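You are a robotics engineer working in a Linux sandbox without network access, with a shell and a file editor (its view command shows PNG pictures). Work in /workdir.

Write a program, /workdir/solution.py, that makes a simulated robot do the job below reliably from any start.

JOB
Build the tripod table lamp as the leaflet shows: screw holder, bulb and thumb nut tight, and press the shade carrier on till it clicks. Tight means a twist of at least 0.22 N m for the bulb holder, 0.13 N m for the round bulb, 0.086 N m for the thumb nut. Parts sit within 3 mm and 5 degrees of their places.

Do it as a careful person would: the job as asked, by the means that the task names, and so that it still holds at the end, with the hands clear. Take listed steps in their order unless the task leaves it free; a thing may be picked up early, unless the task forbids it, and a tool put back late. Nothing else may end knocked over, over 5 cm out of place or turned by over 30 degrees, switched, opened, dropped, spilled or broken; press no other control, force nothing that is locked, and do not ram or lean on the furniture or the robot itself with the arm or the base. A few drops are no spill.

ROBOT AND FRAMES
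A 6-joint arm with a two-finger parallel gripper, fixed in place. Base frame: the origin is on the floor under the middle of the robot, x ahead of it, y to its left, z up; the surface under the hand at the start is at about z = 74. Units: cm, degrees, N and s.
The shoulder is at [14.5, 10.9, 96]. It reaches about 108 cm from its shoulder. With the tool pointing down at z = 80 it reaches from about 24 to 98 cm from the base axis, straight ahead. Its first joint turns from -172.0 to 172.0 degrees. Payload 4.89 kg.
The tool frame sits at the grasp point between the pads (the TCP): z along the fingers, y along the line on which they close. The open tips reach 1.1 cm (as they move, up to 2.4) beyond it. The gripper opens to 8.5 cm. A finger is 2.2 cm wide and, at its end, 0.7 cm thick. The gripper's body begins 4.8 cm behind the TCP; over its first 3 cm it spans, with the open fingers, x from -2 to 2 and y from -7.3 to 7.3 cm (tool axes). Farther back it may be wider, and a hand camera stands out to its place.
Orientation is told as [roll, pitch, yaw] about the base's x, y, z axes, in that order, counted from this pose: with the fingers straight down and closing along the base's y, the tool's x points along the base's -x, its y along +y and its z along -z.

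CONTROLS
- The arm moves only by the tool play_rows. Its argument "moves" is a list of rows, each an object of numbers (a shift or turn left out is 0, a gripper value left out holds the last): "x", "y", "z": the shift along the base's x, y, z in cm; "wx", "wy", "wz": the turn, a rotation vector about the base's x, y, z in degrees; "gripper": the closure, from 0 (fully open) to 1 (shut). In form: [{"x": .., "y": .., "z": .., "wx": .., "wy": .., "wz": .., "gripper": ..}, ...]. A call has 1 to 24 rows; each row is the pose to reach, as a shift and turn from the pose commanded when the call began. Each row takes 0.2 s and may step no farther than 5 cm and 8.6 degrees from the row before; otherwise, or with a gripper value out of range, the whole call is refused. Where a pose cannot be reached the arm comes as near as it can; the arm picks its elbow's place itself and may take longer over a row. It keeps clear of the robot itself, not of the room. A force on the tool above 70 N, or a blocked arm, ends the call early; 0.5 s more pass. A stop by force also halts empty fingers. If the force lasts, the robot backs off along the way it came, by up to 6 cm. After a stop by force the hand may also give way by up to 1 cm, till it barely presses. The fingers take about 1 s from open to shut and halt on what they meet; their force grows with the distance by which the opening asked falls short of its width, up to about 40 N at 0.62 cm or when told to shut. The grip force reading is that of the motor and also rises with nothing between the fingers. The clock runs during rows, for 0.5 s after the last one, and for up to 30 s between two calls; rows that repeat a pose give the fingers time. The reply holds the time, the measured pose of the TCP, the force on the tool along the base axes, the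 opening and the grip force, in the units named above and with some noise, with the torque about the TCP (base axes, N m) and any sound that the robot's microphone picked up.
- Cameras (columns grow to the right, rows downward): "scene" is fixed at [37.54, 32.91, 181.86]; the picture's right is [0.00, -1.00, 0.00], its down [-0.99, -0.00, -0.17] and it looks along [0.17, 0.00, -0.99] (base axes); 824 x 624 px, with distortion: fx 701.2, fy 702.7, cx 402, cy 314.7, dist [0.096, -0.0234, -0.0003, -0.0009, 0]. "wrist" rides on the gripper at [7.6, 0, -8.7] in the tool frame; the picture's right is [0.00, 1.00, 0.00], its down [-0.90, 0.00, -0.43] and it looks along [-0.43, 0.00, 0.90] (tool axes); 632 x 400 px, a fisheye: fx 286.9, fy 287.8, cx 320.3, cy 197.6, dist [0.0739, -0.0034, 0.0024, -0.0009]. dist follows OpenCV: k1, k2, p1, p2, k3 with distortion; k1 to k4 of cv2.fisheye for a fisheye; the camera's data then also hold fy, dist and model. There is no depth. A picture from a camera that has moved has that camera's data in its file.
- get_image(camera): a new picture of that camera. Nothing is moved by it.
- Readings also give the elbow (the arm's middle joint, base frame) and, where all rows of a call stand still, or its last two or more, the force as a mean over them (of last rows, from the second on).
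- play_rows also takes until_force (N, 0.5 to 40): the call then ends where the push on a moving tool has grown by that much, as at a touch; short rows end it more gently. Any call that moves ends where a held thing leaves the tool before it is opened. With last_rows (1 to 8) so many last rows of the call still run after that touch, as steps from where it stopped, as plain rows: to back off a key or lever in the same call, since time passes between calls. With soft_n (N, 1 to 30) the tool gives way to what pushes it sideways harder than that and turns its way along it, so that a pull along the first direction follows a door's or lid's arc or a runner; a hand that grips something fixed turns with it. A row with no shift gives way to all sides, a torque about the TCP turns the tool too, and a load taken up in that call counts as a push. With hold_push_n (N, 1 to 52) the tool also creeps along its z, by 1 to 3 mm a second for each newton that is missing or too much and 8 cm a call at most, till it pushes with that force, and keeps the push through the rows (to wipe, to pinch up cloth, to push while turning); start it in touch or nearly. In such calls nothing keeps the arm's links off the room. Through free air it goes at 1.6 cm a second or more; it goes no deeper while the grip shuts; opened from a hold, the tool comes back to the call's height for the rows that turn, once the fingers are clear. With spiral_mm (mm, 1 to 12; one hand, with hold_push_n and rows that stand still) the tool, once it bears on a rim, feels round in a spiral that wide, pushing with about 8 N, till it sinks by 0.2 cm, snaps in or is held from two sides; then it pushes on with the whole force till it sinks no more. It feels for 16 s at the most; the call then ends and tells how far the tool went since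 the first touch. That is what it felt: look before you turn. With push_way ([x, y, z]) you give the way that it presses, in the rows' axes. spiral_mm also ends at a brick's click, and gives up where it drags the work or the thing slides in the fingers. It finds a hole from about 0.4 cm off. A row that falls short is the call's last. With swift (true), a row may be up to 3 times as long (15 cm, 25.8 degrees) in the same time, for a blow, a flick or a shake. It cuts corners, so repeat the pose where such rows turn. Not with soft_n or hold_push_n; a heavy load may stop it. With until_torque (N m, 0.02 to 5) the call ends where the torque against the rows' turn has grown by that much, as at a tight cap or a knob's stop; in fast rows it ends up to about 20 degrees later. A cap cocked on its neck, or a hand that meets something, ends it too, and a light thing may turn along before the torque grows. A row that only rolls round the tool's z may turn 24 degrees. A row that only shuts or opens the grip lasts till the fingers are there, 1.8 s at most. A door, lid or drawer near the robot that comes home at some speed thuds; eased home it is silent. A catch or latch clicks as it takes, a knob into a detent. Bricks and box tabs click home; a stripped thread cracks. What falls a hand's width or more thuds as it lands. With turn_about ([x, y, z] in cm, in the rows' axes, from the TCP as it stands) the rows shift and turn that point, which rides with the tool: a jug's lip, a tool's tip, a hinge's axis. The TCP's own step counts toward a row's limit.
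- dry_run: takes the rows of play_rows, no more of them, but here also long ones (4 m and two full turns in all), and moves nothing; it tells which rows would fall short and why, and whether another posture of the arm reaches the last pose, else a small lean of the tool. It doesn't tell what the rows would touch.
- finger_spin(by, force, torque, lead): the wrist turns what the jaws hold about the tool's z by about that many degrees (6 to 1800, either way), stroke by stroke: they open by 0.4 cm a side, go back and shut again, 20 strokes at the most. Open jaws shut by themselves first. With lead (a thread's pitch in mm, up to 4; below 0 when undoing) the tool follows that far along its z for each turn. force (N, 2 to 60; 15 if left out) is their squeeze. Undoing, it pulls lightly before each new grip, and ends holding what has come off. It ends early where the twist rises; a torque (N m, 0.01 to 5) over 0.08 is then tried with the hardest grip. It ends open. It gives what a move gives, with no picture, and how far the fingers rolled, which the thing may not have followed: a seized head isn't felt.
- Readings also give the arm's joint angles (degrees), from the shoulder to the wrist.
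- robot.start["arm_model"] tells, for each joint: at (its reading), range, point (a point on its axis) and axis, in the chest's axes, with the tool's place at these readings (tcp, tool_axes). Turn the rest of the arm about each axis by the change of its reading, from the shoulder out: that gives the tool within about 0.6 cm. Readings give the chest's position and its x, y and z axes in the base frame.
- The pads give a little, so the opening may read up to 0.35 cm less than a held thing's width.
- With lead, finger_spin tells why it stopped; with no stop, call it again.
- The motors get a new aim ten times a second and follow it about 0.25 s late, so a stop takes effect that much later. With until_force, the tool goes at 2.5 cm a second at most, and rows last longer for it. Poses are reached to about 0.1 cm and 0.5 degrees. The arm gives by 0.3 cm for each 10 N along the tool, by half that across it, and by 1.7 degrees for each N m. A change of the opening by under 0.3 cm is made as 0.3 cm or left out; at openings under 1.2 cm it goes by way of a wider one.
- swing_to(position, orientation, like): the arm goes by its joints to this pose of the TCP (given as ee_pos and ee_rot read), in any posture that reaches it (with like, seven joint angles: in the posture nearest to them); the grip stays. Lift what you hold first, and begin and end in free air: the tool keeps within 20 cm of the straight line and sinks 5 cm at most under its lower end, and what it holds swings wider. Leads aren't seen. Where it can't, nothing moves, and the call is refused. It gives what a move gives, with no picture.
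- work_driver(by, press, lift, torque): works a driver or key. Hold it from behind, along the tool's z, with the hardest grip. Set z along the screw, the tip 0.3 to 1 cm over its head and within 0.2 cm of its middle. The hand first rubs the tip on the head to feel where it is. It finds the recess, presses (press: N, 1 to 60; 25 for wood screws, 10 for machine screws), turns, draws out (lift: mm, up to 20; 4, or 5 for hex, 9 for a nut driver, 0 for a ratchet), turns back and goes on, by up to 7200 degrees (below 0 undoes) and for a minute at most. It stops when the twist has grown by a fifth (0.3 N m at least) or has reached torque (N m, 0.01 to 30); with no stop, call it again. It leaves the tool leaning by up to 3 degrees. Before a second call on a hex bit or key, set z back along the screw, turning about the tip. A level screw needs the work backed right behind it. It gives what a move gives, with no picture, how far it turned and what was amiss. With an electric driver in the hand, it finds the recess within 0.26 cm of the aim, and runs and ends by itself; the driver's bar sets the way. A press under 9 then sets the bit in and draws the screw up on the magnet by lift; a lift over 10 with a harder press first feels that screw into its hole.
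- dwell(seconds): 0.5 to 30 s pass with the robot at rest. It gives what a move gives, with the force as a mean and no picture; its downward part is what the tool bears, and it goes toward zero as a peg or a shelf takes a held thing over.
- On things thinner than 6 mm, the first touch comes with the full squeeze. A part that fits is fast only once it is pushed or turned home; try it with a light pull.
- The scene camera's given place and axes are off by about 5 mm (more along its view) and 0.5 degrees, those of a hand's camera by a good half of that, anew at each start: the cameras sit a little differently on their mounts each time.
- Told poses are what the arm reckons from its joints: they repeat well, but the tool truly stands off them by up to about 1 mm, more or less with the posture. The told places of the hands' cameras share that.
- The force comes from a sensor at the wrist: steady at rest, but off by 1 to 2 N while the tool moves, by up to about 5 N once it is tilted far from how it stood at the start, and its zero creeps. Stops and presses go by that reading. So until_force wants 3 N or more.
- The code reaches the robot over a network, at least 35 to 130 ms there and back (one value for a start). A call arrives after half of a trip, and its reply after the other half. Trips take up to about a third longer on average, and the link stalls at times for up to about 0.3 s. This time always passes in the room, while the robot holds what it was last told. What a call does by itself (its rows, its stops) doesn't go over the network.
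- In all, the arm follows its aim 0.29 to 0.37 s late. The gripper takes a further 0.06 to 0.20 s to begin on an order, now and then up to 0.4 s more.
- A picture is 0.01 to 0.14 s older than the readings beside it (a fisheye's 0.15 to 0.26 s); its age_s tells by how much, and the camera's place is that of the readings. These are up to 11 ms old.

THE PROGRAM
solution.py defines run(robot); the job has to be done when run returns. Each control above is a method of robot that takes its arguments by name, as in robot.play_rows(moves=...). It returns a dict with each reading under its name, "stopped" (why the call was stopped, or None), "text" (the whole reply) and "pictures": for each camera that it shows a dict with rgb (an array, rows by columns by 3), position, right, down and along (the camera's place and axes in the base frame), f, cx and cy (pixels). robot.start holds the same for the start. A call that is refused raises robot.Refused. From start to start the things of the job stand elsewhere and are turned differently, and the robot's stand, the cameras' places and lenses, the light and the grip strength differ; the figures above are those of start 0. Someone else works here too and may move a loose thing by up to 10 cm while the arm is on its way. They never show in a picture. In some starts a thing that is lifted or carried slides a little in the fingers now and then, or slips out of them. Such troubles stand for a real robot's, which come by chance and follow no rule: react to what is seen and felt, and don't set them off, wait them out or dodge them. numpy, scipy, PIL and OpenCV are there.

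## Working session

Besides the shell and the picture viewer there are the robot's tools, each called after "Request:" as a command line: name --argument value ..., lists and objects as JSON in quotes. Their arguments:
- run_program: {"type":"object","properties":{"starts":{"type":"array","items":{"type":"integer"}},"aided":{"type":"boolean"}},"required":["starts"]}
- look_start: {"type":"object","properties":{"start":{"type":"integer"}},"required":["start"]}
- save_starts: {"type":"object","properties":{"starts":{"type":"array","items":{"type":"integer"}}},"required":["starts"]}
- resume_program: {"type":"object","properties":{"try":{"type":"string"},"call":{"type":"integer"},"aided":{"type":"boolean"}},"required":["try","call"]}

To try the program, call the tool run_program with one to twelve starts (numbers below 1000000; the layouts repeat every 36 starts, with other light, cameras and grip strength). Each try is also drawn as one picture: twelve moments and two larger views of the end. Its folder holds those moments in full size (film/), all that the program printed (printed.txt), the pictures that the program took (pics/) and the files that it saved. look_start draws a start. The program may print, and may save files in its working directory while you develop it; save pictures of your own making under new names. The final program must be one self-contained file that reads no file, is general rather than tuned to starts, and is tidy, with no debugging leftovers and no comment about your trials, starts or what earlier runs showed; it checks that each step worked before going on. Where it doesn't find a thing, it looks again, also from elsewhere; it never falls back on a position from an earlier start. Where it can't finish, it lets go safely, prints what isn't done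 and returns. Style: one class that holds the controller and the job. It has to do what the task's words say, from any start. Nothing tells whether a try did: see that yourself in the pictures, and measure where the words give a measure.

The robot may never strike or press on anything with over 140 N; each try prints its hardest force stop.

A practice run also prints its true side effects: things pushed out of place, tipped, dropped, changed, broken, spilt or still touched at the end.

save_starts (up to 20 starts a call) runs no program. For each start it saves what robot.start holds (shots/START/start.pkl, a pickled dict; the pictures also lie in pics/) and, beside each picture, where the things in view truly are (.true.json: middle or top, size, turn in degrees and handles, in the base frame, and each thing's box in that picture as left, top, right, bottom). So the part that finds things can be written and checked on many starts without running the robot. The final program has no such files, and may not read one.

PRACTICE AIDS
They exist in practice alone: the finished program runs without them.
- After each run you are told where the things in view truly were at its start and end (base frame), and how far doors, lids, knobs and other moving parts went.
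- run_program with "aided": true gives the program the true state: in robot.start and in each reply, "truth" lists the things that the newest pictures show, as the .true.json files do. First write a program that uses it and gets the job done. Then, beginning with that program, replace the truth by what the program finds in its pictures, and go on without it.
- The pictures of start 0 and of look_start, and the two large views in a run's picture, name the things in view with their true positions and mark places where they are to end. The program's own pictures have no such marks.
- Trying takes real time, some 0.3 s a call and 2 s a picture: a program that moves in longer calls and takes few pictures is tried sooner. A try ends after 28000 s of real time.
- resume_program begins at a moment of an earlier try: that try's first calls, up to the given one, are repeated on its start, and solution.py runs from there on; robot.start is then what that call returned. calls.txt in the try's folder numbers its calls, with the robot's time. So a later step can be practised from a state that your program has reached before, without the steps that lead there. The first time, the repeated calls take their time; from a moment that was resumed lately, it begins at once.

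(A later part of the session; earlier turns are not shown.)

View /workdir/tmp/m.png

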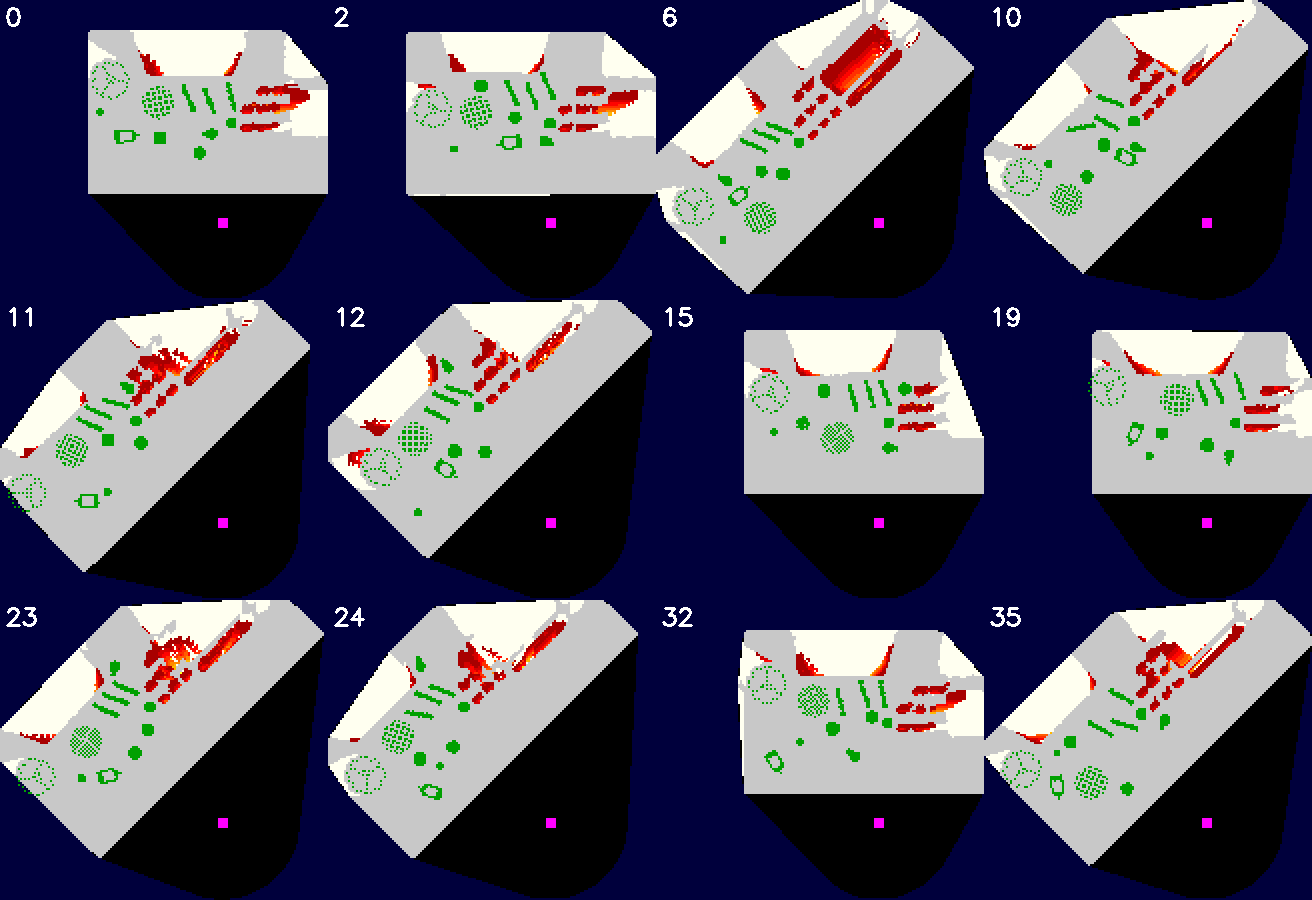

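```bash
cd /workdir && wc -l src/*.py && cat mk.sh
```

```text
   83 src/a_base.py
  223 src/b_shapes.py
  365 src/c_vision.py
  141 src/d_arm.py
  112 src/e_grasps.py
  700 src/f_job.py
 1624 total
#!/bin/bash
# ./mk.sh [dev [extra files]] : builds solution.py
cd /workdir; S="src/a_base.py src/b_shapes.py src/c_vision.py src/d_arm.py src/e_grasps.py src/f_job.py"
if [ "$1" = dev ]; then shift; cat $S tmp/x_dev.py "$@" > solution.py; else cat $S > solution.py; fi
python3 -m py_compile solution.py && wc -l solution.py
```

```bash
cd /workdir && cat src/a_base.py src/b_shapes.py
```

```text
import functools
import itertools

import cv2
import numpy as np
from scipy import ndimage
from scipy.spatial import KDTree
from scipy.spatial.distance import cdist
from scipy.spatial.transform import Rotation

X, Y, Z = np.eye(3)
TOOL_DOWN = np.diag([-1.0, 1.0, -1.0])


# ---------------------------------------------------------------- geometry

def unit(v):
    v = np.asarray(v, float)
    return v / np.maximum(np.linalg.norm(v, axis=-1, keepdims=True), 1e-12)


def turn(axis, degrees):
    """Rotation matrix about an axis."""
    return cv2.Rodrigues(unit(axis) * np.radians(degrees))[0]


def frame(rot=np.eye(3), pos=(0, 0, 0)):
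    """4 x 4 pose from a rotation matrix and a position."""
    pose = np.eye(4)
    pose[:3, :3], pose[:3, 3] = rot, pos
    return pose


def inverse(pose):
    return frame(pose[:3, :3].T, -pose[:3, :3].T @ pose[:3, 3])


def apply(pose, points):
    return np.asarray(points, float) @ pose[:3, :3].T + pose[:3, 3]


def shifted(pose, by):
    return frame(pose[:3, :3], pose[:3, 3] + by)


def twist(six):
    """Pose from a shift in cm and a rotation vector in degrees."""
    return frame(cv2.Rodrigues(np.radians(np.asarray(six[3:], float)))[0], six[:3])


def difference(start, end):
    """Shift and rotation vector, along the base axes, that lead from one pose to another."""
    rot = Rotation.from_matrix(end[:3, :3] @ start[:3, :3].T)
    return np.r_[end[:3, 3] - start[:3, 3], rot.as_rotvec(degrees=True)]


def moved(pose, six):
    return frame(twist(six)[:3, :3] @ pose[:3, :3], pose[:3, 3] + six[:3])


def heading(degrees):
    return np.array([np.cos(np.radians(degrees)), np.sin(np.radians(degrees)), 0.0])


def bearing(v):
    return np.degrees(np.arctan2(v[1], v[0]))


def angle(a, b):
    return np.degrees(np.arccos(np.clip(unit(a) @ unit(b), -1, 1)))


def wrap(degrees, period=360.0):
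    return (degrees + period / 2) % period - period / 2


def spaced(a, b, step):
    """Evenly spaced points on a segment, its ends left out."""
    a, b = np.asarray(a, float), np.asarray(b, float)
    n = max(1, int(round(np.linalg.norm(b - a) / step)))
    return a + np.outer((np.arange(n) + 0.5) / n, b - a)


# ---------------------------------------------------------------- the parts
# A shape is a list of pieces (kind, surface, data). Round parts stand on their origin, z up.
# A surface weighs the two picture channels, lightness and warmth, in which its outline shows.

WOOD, BRASS, WHITE, BLUE = (0.2, 0.8), (0.3, 0.8), (1.3, 0.4), (0.4, 0.8)
CLOTH, HOLE, STEEL = (1.0, 1.6), (1.0, 0.0), None

SOCKET_RADIUS, SOCKET_FLOOR, FOOT_TOP, ROD_TOP = 5.4, 1.0, 2.4, 16.2
LEG_HALF, LEG_OFFSET, LEG_KINK, LEG_WIDTH, LEG_THICK = 6.6, 1.98, 4.91, 0.65, 0.7
GLOBE_HEIGHT, GLOBE_RADIUS, STAND_FLOOR = 4.75, 1.95, 0.4
SADDLE_TOP, STUD_TOP, BOSS_BOTTOM, BOSS_TOP = 9.71, 11.95, 9.14, 10.58


def lathe(surface, *outline):
    """A round piece; its outline (radius, height) runs anticlockwise."""
    return "lathe", surface, np.array(outline, float)


def tube(surface, inner, outer, low, high):
    return lathe(surface, (inner, low), (outer, low), (outer, high), (inner, high))


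def disc(surface, radius, height, low_bevel, high_bevel):
    return lathe(surface, (0, 0), (radius - low_bevel, 0), (radius, low_bevel), (radius, height - high_bevel),
                 (radius - high_bevel, height), (0, height))


def wire(surface, a, b, radius):
    return "wire", surface, np.array([[*a, radius], [*b, radius]], float)


def round_hole(radius, height):
    return "mark", HOLE, np.array([heading(a) * radius + Z * height for a in range(0, 360, 20)])


def socket_hole(degrees):
    corners = [(SOCKET_RADIUS + 0.66 * i, 0.76 * j, FOOT_TOP) for i, j in ((1, 1), (-1, 1), (-1, -1), (1, -1))]
    return "mark", HOLE, np.array(corners) @ turn(Z, degrees).T


def leg_piece():
    half = np.array([(LEG_OFFSET - LEG_WIDTH, -LEG_KINK), (LEG_OFFSET - LEG_WIDTH, -LEG_HALF),
                     (LEG_OFFSET + LEG_WIDTH, -LEG_HALF), (LEG_OFFSET + LEG_WIDTH, -LEG_KINK)])
    return "prism", WOOD, np.vstack([half, -half])


def globe_outline():
    arc = np.radians(np.arange(-25, 90, 11.5))
    return [*zip(GLOBE_RADIUS * np.cos(arc), GLOBE_HEIGHT + GLOBE_RADIUS * np.sin(arc)),
            (0, GLOBE_HEIGHT + GLOBE_RADIUS)]


SHAPES = {
    "foot": [disc(WOOD, 7.51, FOOT_TOP, 0.13, 0.2), tube(STEEL, 0, 0.68, FOOT_TOP, 14.2), tube(STEEL, 0, 0.49, 14.2, ROD_TOP),
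             socket_hole(0), socket_hole(120), socket_hole(240)],
    "leg": [leg_piece()],
    "hub": [disc(WOOD, 2.85, 2.0, 0.1, 0.19), round_hole(0.51, 2.0)],
    "holder": [lathe(WHITE, (0, 0), (2.77, 0), (2.8, 0.4), (2.22, 0.4), (2.22, 2.88), (2.13, 2.88), (2.13, 3.58), (0, 3.58)),
               round_hole(0.75, 3.5)],
    "stand": [tube(BLUE, 0, 2.4, 0, 2.0), round_hole(0.8, 2.0)],
    "bulb": [lathe(WHITE, (0, 1.48), (1.05, 1.48), (1.21, 2.7), (1.51, 3.46), *globe_outline()), tube(STEEL, 0, 0.55, 0, 1.48)],
    "carrier": [tube(BRASS, 2.33, 2.68, 0, 1.17), tube(BRASS, 0, 1.07, 8.95, SADDLE_TOP),
                tube(BRASS, 0, 0.26, SADDLE_TOP, STUD_TOP),
                *(wire(BRASS, (2.64 * s, 0, 1.17), (2.64 * s, 0, 7.9), 0.19) for s in (1, -1)),
                *(wire(BRASS, (2.64 * s, 0, 7.9), (s, 0, 9.27), 0.19) for s in (1, -1))],
    "shade": [tube(BRASS, 0, 1.18, BOSS_BOTTOM, BOSS_TOP), round_hole(0.31, BOSS_TOP), tube(CLOTH, 8.54, 8.85, 0, 10.03),
              *(wire(BRASS, heading(a) * 1.3 + Z * 9.5, heading(a) * 8.3 + Z * 9.5, 0.17) for a in (0, 120, 240))],
    "nut": [lathe(BRASS, (0, 0), (0.95, 0), (1.3, 0.4), (1.3, 1.73), (1.13, 1.97), (0.53, 2.3), (0, 2.4))],
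}

# How a part can rest on the table: its pose there, and the turn after which it looks the same.
UPRIGHT = frame()
RESTS = {
    "foot": [(UPRIGHT, 0)],
    "leg": [(frame(turn(X, 90 * s), Z * 0.73), 180) for s in (1, -1)],
    "hub": [(UPRIGHT, 0)],
    "holder": [(UPRIGHT, 0)],
    "stand": [(UPRIGHT, 0)],
    "bulb": [(frame(turn(Y, 73.5), Z * 0.53), 360)],
    "carrier": [*((frame(turn(Y, 101) @ turn(Z, 90 + roll), Z * 2.9), 360) for roll in (14, -14)),
                (frame(turn(Y, 90), Z * 2.75), 360), (UPRIGHT, 180)],
    "shade": [(UPRIGHT, 120)],
    "nut": [(UPRIGHT, 0)],
}


def polygon_distance(corners, points):
    """Signed distance of points in a plane from a polygon."""
    edge = np.roll(corners, -1, 0) - corners
    u, v = points[:, :1] - corners[:, 0], points[:, 1:] - corners[:, 1]
    t = np.clip((u * edge[:, 0] + v * edge[:, 1]) / (edge ** 2).sum(1), 0, 1)
    nearest = np.sqrt(((u - t * edge[:, 0]) ** 2 + (v - t * edge[:, 1]) ** 2).min(1))
    crossed = ((v >= 0) != (v >= edge[:, 1])) & ((u * edge[:, 1] < v * edge[:, 0]) == (edge[:, 1] > 0))
    return np.where(crossed.sum(1) % 2, -nearest, nearest)


def shape_distance(shape, points):
    """Signed distance of points, given in the shape's own frame."""
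    nearest = np.full(len(points), np.inf)
    for kind, _, data in shape:
        if kind == "lathe":
            d = polygon_distance(data, np.c_[np.hypot(points[:, 0], points[:, 1]), points[:, 2]])
        elif kind == "prism":
            a, b = polygon_distance(data, points[:, ::2]), abs(points[:, 1]) - LEG_THICK
            d = np.hypot(np.maximum(a, 0), np.maximum(b, 0)) + np.minimum(np.maximum(a, b), 0)
        elif kind == "wire":
            p, run = points - data[0, :3], data[1, :3] - data[0, :3]
            d = np.linalg.norm(p - np.outer(np.clip(p @ run / (run @ run), 0, 1), run), axis=1) - data[0, 3]
        else:
            continue
        nearest = np.minimum(nearest, d)
    return nearest


@functools.lru_cache(maxsize=None)
def part_box(kind):
    """Middle and half size of the box round a part."""
    corners = []
    for piece, _, data in SHAPES[kind]:
        for side in (1, -1):
            if piece == "lathe":
                corners += [(side * r, side * r, z) for r, z in data]
            elif piece == "prism":
                corners += [(x, side * LEG_THICK, z) for x, z in data]
            elif piece == "wire":
                corners += [end[:3] + side * end[3] for end in data]
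    low, high = np.min(corners, 0), np.max(corners, 0)
    return (high + low) / 2, (high - low) / 2 + 0.15


@functools.lru_cache(maxsize=None)
def part_spheres(kind):
    """Spheres that cover a part, in its own frame."""
    middle, half = part_box(kind)
    step = max(0.7, np.median(half) / 5)
    axes = [m + step * np.arange(-(h // step) - 1, h // step + 1.5) for m, h in zip(middle, half)]
    cells = np.stack(np.meshgrid(*axes), -1).reshape(-1, 3)
    cells = cells[shape_distance(SHAPES[kind], cells) < 0.45 * step]
    return np.c_[cells, np.full(len(cells), 0.65 * step)]


def part(kind, pose):
    return dict(kind=kind, pose=pose)


def lies(thing):
    return thing["pose"][2, 2] < 0.9


def centre(thing):
    return apply(thing["pose"], part_box(thing["kind"])[0])


def placed_spheres(thing):
    spheres = part_spheres(thing["kind"])
    return np.c_[apply(thing["pose"], spheres[:, :3]), spheres[:, 3]]


def part_distance(thing, points, within):
    """Distance of points from a part; beyond `within` it is only a lower bound."""
    middle, half = part_box(thing["kind"])
    local = apply(inverse(thing["pose"]), points)
    d = np.linalg.norm(np.maximum(abs(local - middle) - half, 0), axis=1)
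    near = d <= within
    if near.any():
        d[near] = shape_distance(SHAPES[thing["kind"]], local[near])
    return d


def lathe_contour(outline, eye, step):
    """Points and tangents of a round piece's silhouette."""
    radius, towards = max(np.hypot(*eye[:2]), 1e-6), np.arctan2(eye[1], eye[0])
    edges = unit(np.roll(outline, -1, 0) - outline)
    normals = edges[:, ::-1] * [1, -1]
    for i, (corner, normal, before) in enumerate(zip(outline, normals, np.roll(normals, 1, 0))):
        if normal[0] > 0.05:
            r, z = spaced(corner, outline[(i + 1) % len(outline)], step).T
            cosine = (r - normal[1] * (eye[2] - z) / normal[0]) / radius
            r, z, cosine = (v[abs(cosine) < 0.97] for v in (r, z, cosine))
            for around in (towards + np.arccos(cosine), towards - np.arccos(cosine)):
                out = np.c_[np.cos(around), np.sin(around), 0 * around]
                points = out * r[:, None] + Z * z[:, None]
                yield points, np.cross(out * normal[0] + Z * normal[1], points - eye)
        if corner[0] > 0.2 and before[0] * normal[1] > before[1] * normal[0]:
            around = np.linspace(0, 2 * np.pi, max(12, int(6.3 * corner[0] / step)), endpoint=False)
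            sight = np.c_[radius * np.cos(around - towards) - corner[0], np.full(len(around), eye[2] - corner[1])]
            around = around[(sight @ normal) * (sight @ before) < 0]
            yield (np.c_[corner[0] * np.cos(around), corner[0] * np.sin(around), np.full(len(around), corner[1])],
                   np.c_[-np.sin(around), np.cos(around), 0 * around])


def piece_contour(kind, data, eye, step):
    """Points and tangents of the lines that a piece shows to an eye."""
    if kind == "lathe":
        yield from lathe_contour(data, eye, step)
    elif kind == "wire":
        run = data[1, :3] - data[0, :3]
        points = spaced(data[0, :3], data[1, :3], 1.5 * step)
        for side in (1, -1):
            yield points + side * data[0, 3] * unit(np.cross(run, points - eye)), points * 0 + run
    else:
        corners = data if kind == "mark" else np.insert(data, 1, 0, axis=1)
        for a, b in zip(corners, np.roll(corners, -1, 0)):
            trim = unit(b - a) * min(0.15, 0.2 * np.linalg.norm(b - a))
            points = spaced(a + trim, b - trim, step)
            if kind == "mark":
                yield points, points * 0 + b - a
                continue
            for side in (1, -1):
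                if (side * eye[1] > LEG_THICK) != ((eye - a) @ np.cross(Y, b - a) > 0):
                    yield points + side * LEG_THICK * Y, points * 0 + b - a


def contour(thing, eye):
    """Points, tangents and channel weights of a part's outline, in its own frame."""
    step = max(0.15, np.linalg.norm(eye - centre(thing)) / 130)
    eye = apply(inverse(thing["pose"]), eye)
    rows = np.vstack([np.c_[points, unit(tangents), np.tile(surface, (len(points), 1))]
                      for kind, surface, data in SHAPES[thing["kind"]] if surface
                      for points, tangents in piece_contour(kind, data, eye, step)])
    return rows[:, :3], rows[:, 3:6], rows[:, 6:]
```

```bash
cd /workdir && cat src/c_vision.py
```

```text
# ---------------------------------------------------------------- pictures

FIELD_OF_VIEW = np.radians(62)
AREA = np.array([(-32.0, -52.0), (118.0, 112.0)])
LOWEST, TALLEST = 7.5, 28.0
SEEN, FOUND, SURE = 0.42, 0.55, 0.72
CAMERA_PLACE, MOUNT_SLACK = np.array([7.6, 0, -8.7]), (0.5, 0.5, 0.5, 0.4, 0.4, 0.4)
SLICE_CELL, SLICE_HEIGHTS = 0.4, (0.7, 1.3, 2.0, 2.7, 3.4, 5.1, 9.6)


def make_view(picture, tool, gap):
    u, _, v = np.linalg.svd(np.column_stack([picture[k] for k in ("right", "down", "along")]))
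    return dict(rgb=np.asarray(picture["rgb"], np.uint8), told=frame(u @ v, picture["position"]), tool=tool, gap=gap,
                focal=np.array([picture["f"], picture["fy"]]), middle=np.array([picture["cx"], picture["cy"]]),
                bend=np.r_[np.array(picture["dist"])[::-1], 1.0])


def project(view, points):
    """Fisheye pixels of points in the base frame."""
    p = (points - view["pose"][:3, 3]) @ view["pose"][:3, :3]
    radius = np.maximum(np.hypot(p[..., 0], p[..., 1]), 1e-9)
    off_axis = np.arctan2(radius, p[..., 2])
    return p[..., :2] * (off_axis * np.polyval(view["bend"], off_axis ** 2) / radius)[..., None] * view["focal"] + view["middle"]


def sample(image, pixels, interpolation=cv2.INTER_LINEAR):
    """Values of an image at a 2-D array of pixels; zero outside it."""
    return cv2.remap(image, pixels.astype(np.float32), None, interpolation)


def blot(view, mask, spheres):
    """Clears the pixels of a mask that spheres cover."""
    local = apply(inverse(view["pose"]), spheres[:, :3])
    ranges = np.linalg.norm(local, axis=1)
    ahead = (ranges > 1.3 * spheres[:, 3]) & (local[:, 2] > 0.2 * ranges)
    sizes = 1.15 * view["focal"][0] * np.arcsin(spheres[ahead, 3] / ranges[ahead])
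    for pixel, size in zip(project(view, spheres[ahead, :3]), sizes):
        cv2.circle(mask, (int(pixel[0]), int(pixel[1])), int(size) + 2, 0, -1)
    return mask


def aim(view, mount, doubt=0.1):
    """Sets a view's camera pose from the mount's correction and masks the hand in it."""
    view["pose"] = view["told"] @ mount
    mask = np.zeros(view["rgb"].shape[:2], np.uint8)
    rim = view["focal"][0] * FIELD_OF_VIEW * np.polyval(view["bend"], FIELD_OF_VIEW ** 2)
    cv2.circle(mask, tuple(int(c) for c in view["middle"]), int(rim), 1, -1)
    mask[:3] = mask[-3:] = mask[:, :3] = mask[:, -3:] = 0
    hand = hand_spheres(round(view["gap"], 1))
    hand = hand[hand[:, 2] > -9]
    view["mask"] = blot(view, mask, np.c_[apply(view["tool"], hand[:, :3]), hand[:, 3] + doubt])


def table_colour(views, level):
    """The table's colour: what most of the surface within the arm's reach shows."""
    spots = np.array([[heading(b) * r + Z * level for b in range(0, 60)] for r in range(40, 80)])
    colours = np.vstack([sample(v["rgb"], project(v, spots))[sample(v["mask"], project(v, spots)) > 0] for v in views]) * 1.0
    warmth = (colours[:, 0] - colours[:, 2]) / (colours.sum(1) + 30)
    return np.median(colours[warmth < np.percentile(warmth, 50)], axis=0)


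def develop(view, table):
    """Adds the lightness and warmth channels, in which the table is neutral grey."""
    rgb = view["rgb"] / table.astype(np.float32)
    light, red = rgb.mean(2), rgb[..., 0] - rgb[..., 2]
    view["channels"] = np.dstack([light, red / np.sqrt(light + 0.08)])


def outline_in(view, thing, others):
    """The part of a thing's contour that neither it, nor the hand, nor other things hide."""
    eye = view["pose"][:3, 3]
    local, tangents, weights = contour(thing, eye)
    points = apply(thing["pose"], local)
    seen = sample(view["mask"], project(view, points)[None], cv2.INTER_NEAREST)[0] > 0
    steps = np.r_[0.15, 0.3, np.arange(0.5, min(36, np.linalg.norm(centre(thing) - eye)), 0.4)]
    rays = (points[seen, None] + unit(eye - points[seen])[:, None] * steps[:, None]).reshape(-1, 3)
    limits = np.tile(np.minimum(0.03 * steps, 0.1) - 0.05, seen.sum())
    hidden = part_distance(thing, rays, 0.05) < limits
    sight = unit(eye - centre(thing))
    for other in others:
        reach = sum(np.linalg.norm(part_box(t["kind"])[1]) for t in (thing, other))
        if other is not thing and np.linalg.norm(np.cross(centre(other) - centre(thing), sight)) < reach:
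            hidden |= part_distance(other, rays, 0.15) < 0.15
    seen[seen] = ~hidden.reshape(-1, len(steps)).any(1)
    return local[seen], tangents[seen], weights[seen]


def find_edges(view, pixels, normals, weights, reach):
    """Offset and strength of the best edge across each contour point, within `reach` pixels."""
    steps = np.arange(-np.ceil(reach) - 1.5, np.ceil(reach) + 1.6, 0.5)
    lines = pixels[:, None] + normals[:, None] * steps[:, None]
    along = (normals[:, ::-1] * [1, -1])[:, None]
    profile = sum(sample(view["channels"], lines + k * along, cv2.INTER_CUBIC) for k in (-1, 0, 1)) / 3
    slope = 2 * np.linalg.norm(ndimage.gaussian_filter1d(profile, 1.4, axis=1, order=1) * weights[:, None], axis=2)
    peaks = (slope[:, 1:-1] >= slope[:, 2:]) & (slope[:, 1:-1] >= slope[:, :-2])
    merit = np.minimum(slope[:, 1:-1], 0.2) * peaks * np.exp(-(steps[1:-1] / reach) ** 2)
    best, rows = merit.argmax(1) + 1, np.arange(len(pixels))
    a, b, c = (slope[rows, best + k] for k in (-1, 0, 1))
    offsets = steps[best] + 0.5 * np.clip(0.5 * (a - c) / np.minimum(a - 2 * b + c, -1e-9), -1, 1)
    return offsets, np.clip((b - 0.015) / 0.06, 0, 1) * (merit.max(1) > 0)


def compare(view, pose, outline, reach):
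    """Contour points, how their edge offsets change as they move, the offsets and their strengths."""
    local, tangents, weights = outline
    points = apply(pose, local)
    pixels = project(view, points)
    rates = np.stack([project(view, points + 0.01 * axis) - pixels for axis in (X, Y, Z)], -1) / 0.01
    normals = unit(np.einsum("nij,nj->ni", rates, tangents @ pose[:3, :3].T))[:, ::-1] * [1, -1]
    slopes = np.einsum("ni,nij->nj", normals, rates)
    reach = max(1.8, reach * np.median(np.linalg.norm(slopes, axis=1)))
    return (points, slopes, *find_edges(view, pixels, normals, weights, reach), reach)


def motion_rates(about, points, slopes):
    """Change of the edge offsets with shifts along and turns about a frame's axes."""
    return np.c_[slopes @ about[:3, :3], np.radians(np.cross(points - about[:3, 3], slopes) @ about[:3, :3])]


def adjust(fits, reaches, others=(), camera=(0,) * 6):
    """Moves things, and the camera on its mount, until contours lie on edges.

    A fit is (thing, views, about, slack): the thing may shift along and turn about the axes of the
    frame `about` by about `slack` (cm, degrees). Returns the correction to the mount.
    """
    slack = np.concatenate([fit[3] for fit in fits] + [camera]).astype(float)
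    starts = [fit[0]["pose"] for fit in fits]
    cameras = {id(view): (view, view["pose"]) for fit in fits for view in fit[1]}
    state = np.zeros(len(slack))
    for stage, reach in enumerate(reaches):
        if stage % 3 == 0:
            outlines = [(i, view, outline_in(view, fit[0], others)) for i, fit in enumerate(fits) for view in fit[1]]
        blocks = []
        for i, view, outline in outlines:
            if len(outline[0]) >= 5:
                points, slopes, offsets, strengths, pixels = compare(view, fits[i][0]["pose"], outline, reach)
                rates = np.zeros((len(points), len(slack)))
                rates[:, 6 * i:6 * i + 6] = motion_rates(fits[i][2], points, slopes)
                rates[:, -6:] = -motion_rates(view["pose"], points, slopes)
                trust = strengths * min(1, 25 / len(points)) / 0.3 ** 2
                blocks.append(np.c_[rates * slack, offsets, trust, np.full(len(points), max(0.45, pixels / 4))])
        if not blocks:
            break
        table = np.vstack(blocks)
        rates, (offsets, trust, scale), change = table[:, :-3], table[:, -3:].T, 0 * state
        for _ in range(6):
            weighted = rates.T * trust / (1 + ((rates @ change - offsets) / scale) ** 2)
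            change = np.linalg.solve(weighted @ rates + np.eye(len(state)), weighted @ offsets - state)
        state += change
        moves = (state * slack).reshape(-1, 6)
        for (thing, _, about, _), start, move in zip(fits, starts, moves):
            thing["pose"] = about @ twist(move) @ inverse(about) @ start
        for view, pose in cameras.values():
            view["pose"] = pose @ twist(moves[-1])
    return twist((state * slack)[-6:])


def agreement(thing, view, others=()):
    """Share of a thing's visible contour that lies on edges in a view, and the number of its points."""
    outline = outline_in(view, thing, others)
    if len(outline[0]) < 8:
        return 0.0, 0
    _, slopes, offsets, strengths, _ = compare(view, thing["pose"], outline, 0.12)
    tolerance = np.maximum(1.0, 0.07 * np.linalg.norm(slopes, axis=1))
    return float(np.mean(strengths * np.exp(-(offsets / tolerance) ** 2))), len(offsets)


def score(thing, views, others=()):
    shares, counts = np.array([agreement(thing, view, others) for view in views] + [(0, 4)]).T
    return float(shares @ counts / counts.sum())


def best_views(thing, views, most):
    """The nearest views that show a thing's middle."""
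    spot = centre(thing)
    showing = [v for v in views if sample(v["mask"], project(v, spot)[None, None], cv2.INTER_NEAREST).any()]
    return sorted(showing, key=lambda v: np.linalg.norm(v["pose"][:3, 3] - spot))[:most]


def resting_slack(thing, shift=1.0, level=0.0):
    """Frame and slack for fitting a thing that rests on the table."""
    pose, kind = thing["pose"], thing["kind"]
    if kind in ("bulb", "carrier") and lies(thing):
        axes = turn(Z, bearing(pose[:3, 2]))
        return frame(axes, centre(thing)), (shift, shift, 0.1, 8 * (kind == "carrier"), 2, 10)
    return frame(pos=centre(thing)), (shift, shift, level, 0, 0, 10 * (kind in ("foot", "leg", "carrier", "shade")))


def grid(cell, height):
    xs, ys = (np.arange(low, high, cell) for low, high in AREA.T)
    return np.stack([*np.meshgrid(xs, ys, indexing="ij"), np.full((len(xs), len(ys)), height)], -1).astype(np.float32)


def tones(view):
    """How warm, how white and how blue each pixel is, from 0 to 1."""
    light, warmth = cv2.split(view["channels"])
    warm = cv2.GaussianBlur(warmth * np.sqrt(light + 0.08) / (light + 0.15), None, 0.7)
    around = cv2.medianBlur(np.clip(light * 110, 0, 255).astype(np.uint8), 71) / np.float32(110)
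    white = np.clip((light / (around + 0.02) - 1.0) / 0.25, 0, 1) * np.clip((0.3 - abs(warm)) / 0.1, 0, 1)
    return np.dstack([np.clip((warm - 0.2) / 0.3, 0, 1), white, np.clip((-warm - 0.15) / 0.25, 0, 1)])


def colour_slices(views, level):
    """For each height, how well all views agree that a cell is warm, white or blue."""
    grids = [grid(SLICE_CELL, level + height) for height in SLICE_HEIGHTS]
    totals = np.zeros((len(grids), *grids[0].shape[:2], 4), np.float32)
    for view in views:
        image = np.dstack([np.log(0.1 + 0.9 * tones(view)), np.ones(view["mask"].shape, np.float32)]) * view["mask"][..., None]
        for total, cells in zip(totals, grids):
            total += sample(image, project(view, cells))
    return np.exp((totals[..., :3] - 1) / (totals[..., 3:] + 0.43))


def template(kind, rest):
    """For each slice that cuts a resting part, a mask that counts its inside up and its surroundings down."""
    surface = SHAPES[kind][0][1]
    pieces = [piece for piece in SHAPES[kind] if piece[1] == surface]
    middle = centre(part(kind, rest)) * [1, 1, 0]
    n = int((max(part_box(kind)[1]) + 2.5) / SLICE_CELL)
    cells = np.mgrid[-n:n + 1, -n:n + 1, 0:1].reshape(3, -1).T * SLICE_CELL + middle
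    d = np.array([shape_distance(pieces, apply(inverse(rest), cells + Z * h)) for h in SLICE_HEIGHTS])
    inside = (d < 0.15).reshape(len(d), 2 * n + 1, -1)
    around = ((d > 0.6) & (d < 1.6)).reshape(inside.shape) & inside.any((1, 2))[:, None, None]
    masks = (inside / inside.sum() - around / around.sum()).astype(np.float32)
    return {i: mask for i, mask in enumerate(masks) if mask.any()}, middle


def proposals(kind, slices, level, count):
    """Likely resting poses of a kind of part, best first."""
    tone = {WHITE: 1, BLUE: 2}.get(SHAPES[kind][0][1], 0)
    planes = [np.ascontiguousarray(s[..., tone]) for s in slices]
    found = []
    for rest, period in RESTS[kind]:
        masks, middle = template(kind, rest)
        best, yaws = np.zeros_like(planes[0]), np.zeros_like(planes[0])
        for yaw in range(0, max(period, 1), 15 if kind == "bulb" else 9):
            fit = 0
            for i, mask in masks.items():
                spin = cv2.getRotationMatrix2D((len(mask) // 2,) * 2, yaw, 1)
                fit = fit + cv2.filter2D(planes[i], -1, cv2.warpAffine(mask, spin, mask.shape))
            yaws[fit > best], best = yaw, np.maximum(best, fit)
        for i, j in np.argwhere((best == ndimage.maximum_filter(best, 11)) & (best > 0.05)):
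            spot = frame(turn(Z, yaws[i, j]), [*(AREA[0] + SLICE_CELL * np.array([i, j])), level])
            found.append((best[i, j], spot @ shifted(rest, -middle)))
    return [part(kind, pose) for _, pose in sorted(found, key=lambda f: -f[0])[:count]]


def face_sockets(foot, views):
    """Turns the foot's frame till its sockets lie on the dark holes."""
    spots = apply(foot["pose"], [[heading(a + b) * SOCKET_RADIUS + Z * FOOT_TOP for a in range(120)] for b in (0, 120, 240)])
    light = sum(np.where(sample(v["mask"], project(v, spots)), sample(v["channels"], project(v, spots))[..., 0], 1) for v in views)
    foot["pose"] = foot["pose"] @ frame(turn(Z, ndimage.gaussian_filter1d(light.sum(0), 4, mode="wrap").argmin()))


def overlaps(a, b):
    """Whether two things would have to share much of their room."""
    if {a["kind"], b["kind"]} == {"bulb", "stand"} and not lies(a) and not lies(b):
        return False
    return max((part_distance(t, placed_spheres(u)[:, :3], 0.2) < 0.2).mean() for t, u in ((a, b), (b, a))) > 0.2


def lookalikes(thing):
    """Other resting poses that show nearly the same outline."""
    kind, pose = thing["kind"], thing["pose"]
    if kind == "leg":
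        along = unit([LEG_OFFSET, 0, -LEG_KINK])
        return [pose @ frame(turn(along, flip), along * slide) for flip in (0, 180) for slide in (-0.9, 0, 0.9)]
    if kind == "bulb" and lies(thing):
        globe = frame(pos=apply(pose, Z * GLOBE_HEIGHT))
        return [globe @ frame(turn(Z, yaw)) @ inverse(globe) @ pose for yaw in range(30, 360, 30)]
    if kind == "carrier" and lies(thing):
        return [pose @ frame(turn(Z, roll)) for roll in (28, -28)]
    period = {"carrier": 180, "shade": 120}.get(kind, 0)
    return [pose @ frame(turn(Z, yaw)) for yaw in range(15, period, 15)]


def tried(thing, views, known):
    """Fits a proposed part to the views that show it best; returns its score and the part."""
    near = best_views(thing, views, 5)
    if len(near) < 2:
        return 0.0, thing
    if thing["kind"] == "foot":
        face_sockets(thing, near)
    adjust([(thing, near, *resting_slack(thing))], (0.7, 0.5, 0.35, 0.25, 0.15), known)
    return score(thing, near, known), thing


def detect(kind, count, views, slices, level, known):
    """Finds up to `count` loose parts of a kind, each checked by its outline in several views."""
    found = []
    stood = [part(kind, shifted(t["pose"], STAND_FLOOR * Z)) for t in known if (kind, t["kind"]) == ("bulb", "stand")]
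    for thing in stood + proposals(kind, slices, level, 30):
        sure = [t for merit, t in found if merit > SURE]
        if len(sure) < count and not any(overlaps(thing, t) for t in known + sure):
            found.append(tried(thing, views, known))
    chosen = []
    for merit, thing in sorted(found, key=lambda f: -f[0]):
        if merit > 0.6 * FOUND and len(chosen) < count and not any(overlaps(thing, t) for t in known + chosen):
            rivals = [tried(part(kind, pose), views, known) for pose in lookalikes(thing)]
            merit, thing = max([(merit, thing)] + rivals, key=lambda f: f[0])
            chosen += [thing] * (merit > FOUND)
    return chosen


def bare_table(view):
    """Pixels that show bare table: wide, smooth, grey regions."""
    smooth = cv2.GaussianBlur(view["channels"], None, 1.5) * np.float32([1, 0.7])
    slope = np.sqrt((cv2.Sobel(smooth, -1, 1, 0) ** 2 + cv2.Sobel(smooth, -1, 0, 1) ** 2).sum(2)) / 8
    plain = (slope < 0.019) & (abs(smooth[..., 1]) < 0.1) & (smooth[..., 0] > 0.35) & (view["mask"] > 0)
    plain = cv2.morphologyEx(plain.astype(np.uint8), cv2.MORPH_OPEN, np.ones((3, 3), np.uint8))
    _, labels, stats, _ = cv2.connectedComponentsWithStats(plain, connectivity=4)
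    wide = np.flatnonzero(stats[:, cv2.CC_STAT_AREA] > 2500)
    bare = np.isin(labels, wide[wide > 0]).astype(np.uint8)
    return cv2.morphologyEx(cv2.dilate(bare, np.ones((3, 3), np.uint8)), cv2.MORPH_CLOSE, np.ones((5, 5), np.uint8))


def hull(mask):
    corners = cv2.convexHull(np.argwhere(mask)[:, ::-1].astype(np.int32))
    return cv2.fillConvexPoly(np.zeros(mask.shape, np.uint8), corners, 1) > 0


def pieces_of(mask, least):
    """A mask without its connected pieces of less than `least` cells."""
    labels, _ = ndimage.label(mask)
    return mask & (np.bincount(labels.ravel())[labels] >= least)


def distances_to(thing, spots):
    """Distances of spots from a thing, as seen from above."""
    return KDTree(placed_spheres(thing)[:, :2]).query(spots[..., :2])[0]


def obstacle_heights(views, known, level, base):
    """Heights of all that isn't a known part, and where the table is bare, in cells of 1 cm.

    A spot is free down to the lowest line of sight that passes over it to bare table. Beyond the
    table's outline and the robot's own surroundings stand walls.
    """
    ground = grid(1.0, level)
    votes = []
    for view in views:
        usable = view["mask"].copy()
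        for thing in known:
            blot(view, usable, placed_spheres(thing) + [0, 0, 0, 0.4])
        votes.append(sample(np.dstack([bare_table(view) * usable, usable]).astype(np.float32), project(view, ground)))
    bare, seen = sum(votes).transpose(2, 0, 1)
    table = pieces_of(bare > 0.45 * np.maximum(seen, 1), 1000)
    if not table.any():
        raise RuntimeError("no table in sight")
    outline, ranges = hull(table), np.linalg.norm(ground[..., :2] - base[:2], axis=-1)
    for thing in known:
        under = distances_to(thing, ground) < 2.2
        table |= ndimage.binary_fill_holes(under) & outline
    blocked = pieces_of(outline & ~table & ((seen > 0.5) | (ranges > 42)), 7)
    heights = np.where(blocked, TALLEST, 0.0)
    for height in np.arange(LOWEST, TALLEST, 2.0):
        for view, vote in zip(views, votes):
            eye = view["pose"][:3, 3]
            ends = eye[:2] + (ground[..., :2] - eye[:2]) * (eye[2] - level) / max(eye[2] - level - height, 1)
            through = sample(vote[..., 0] * table, (ends - AREA[0])[..., ::-1]) > 0.9
            heights[through] = np.minimum(heights[through], height)
    heights[~hull(outline | (ranges < 38))] = np.inf
    return heights, outline & ~blocked
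```

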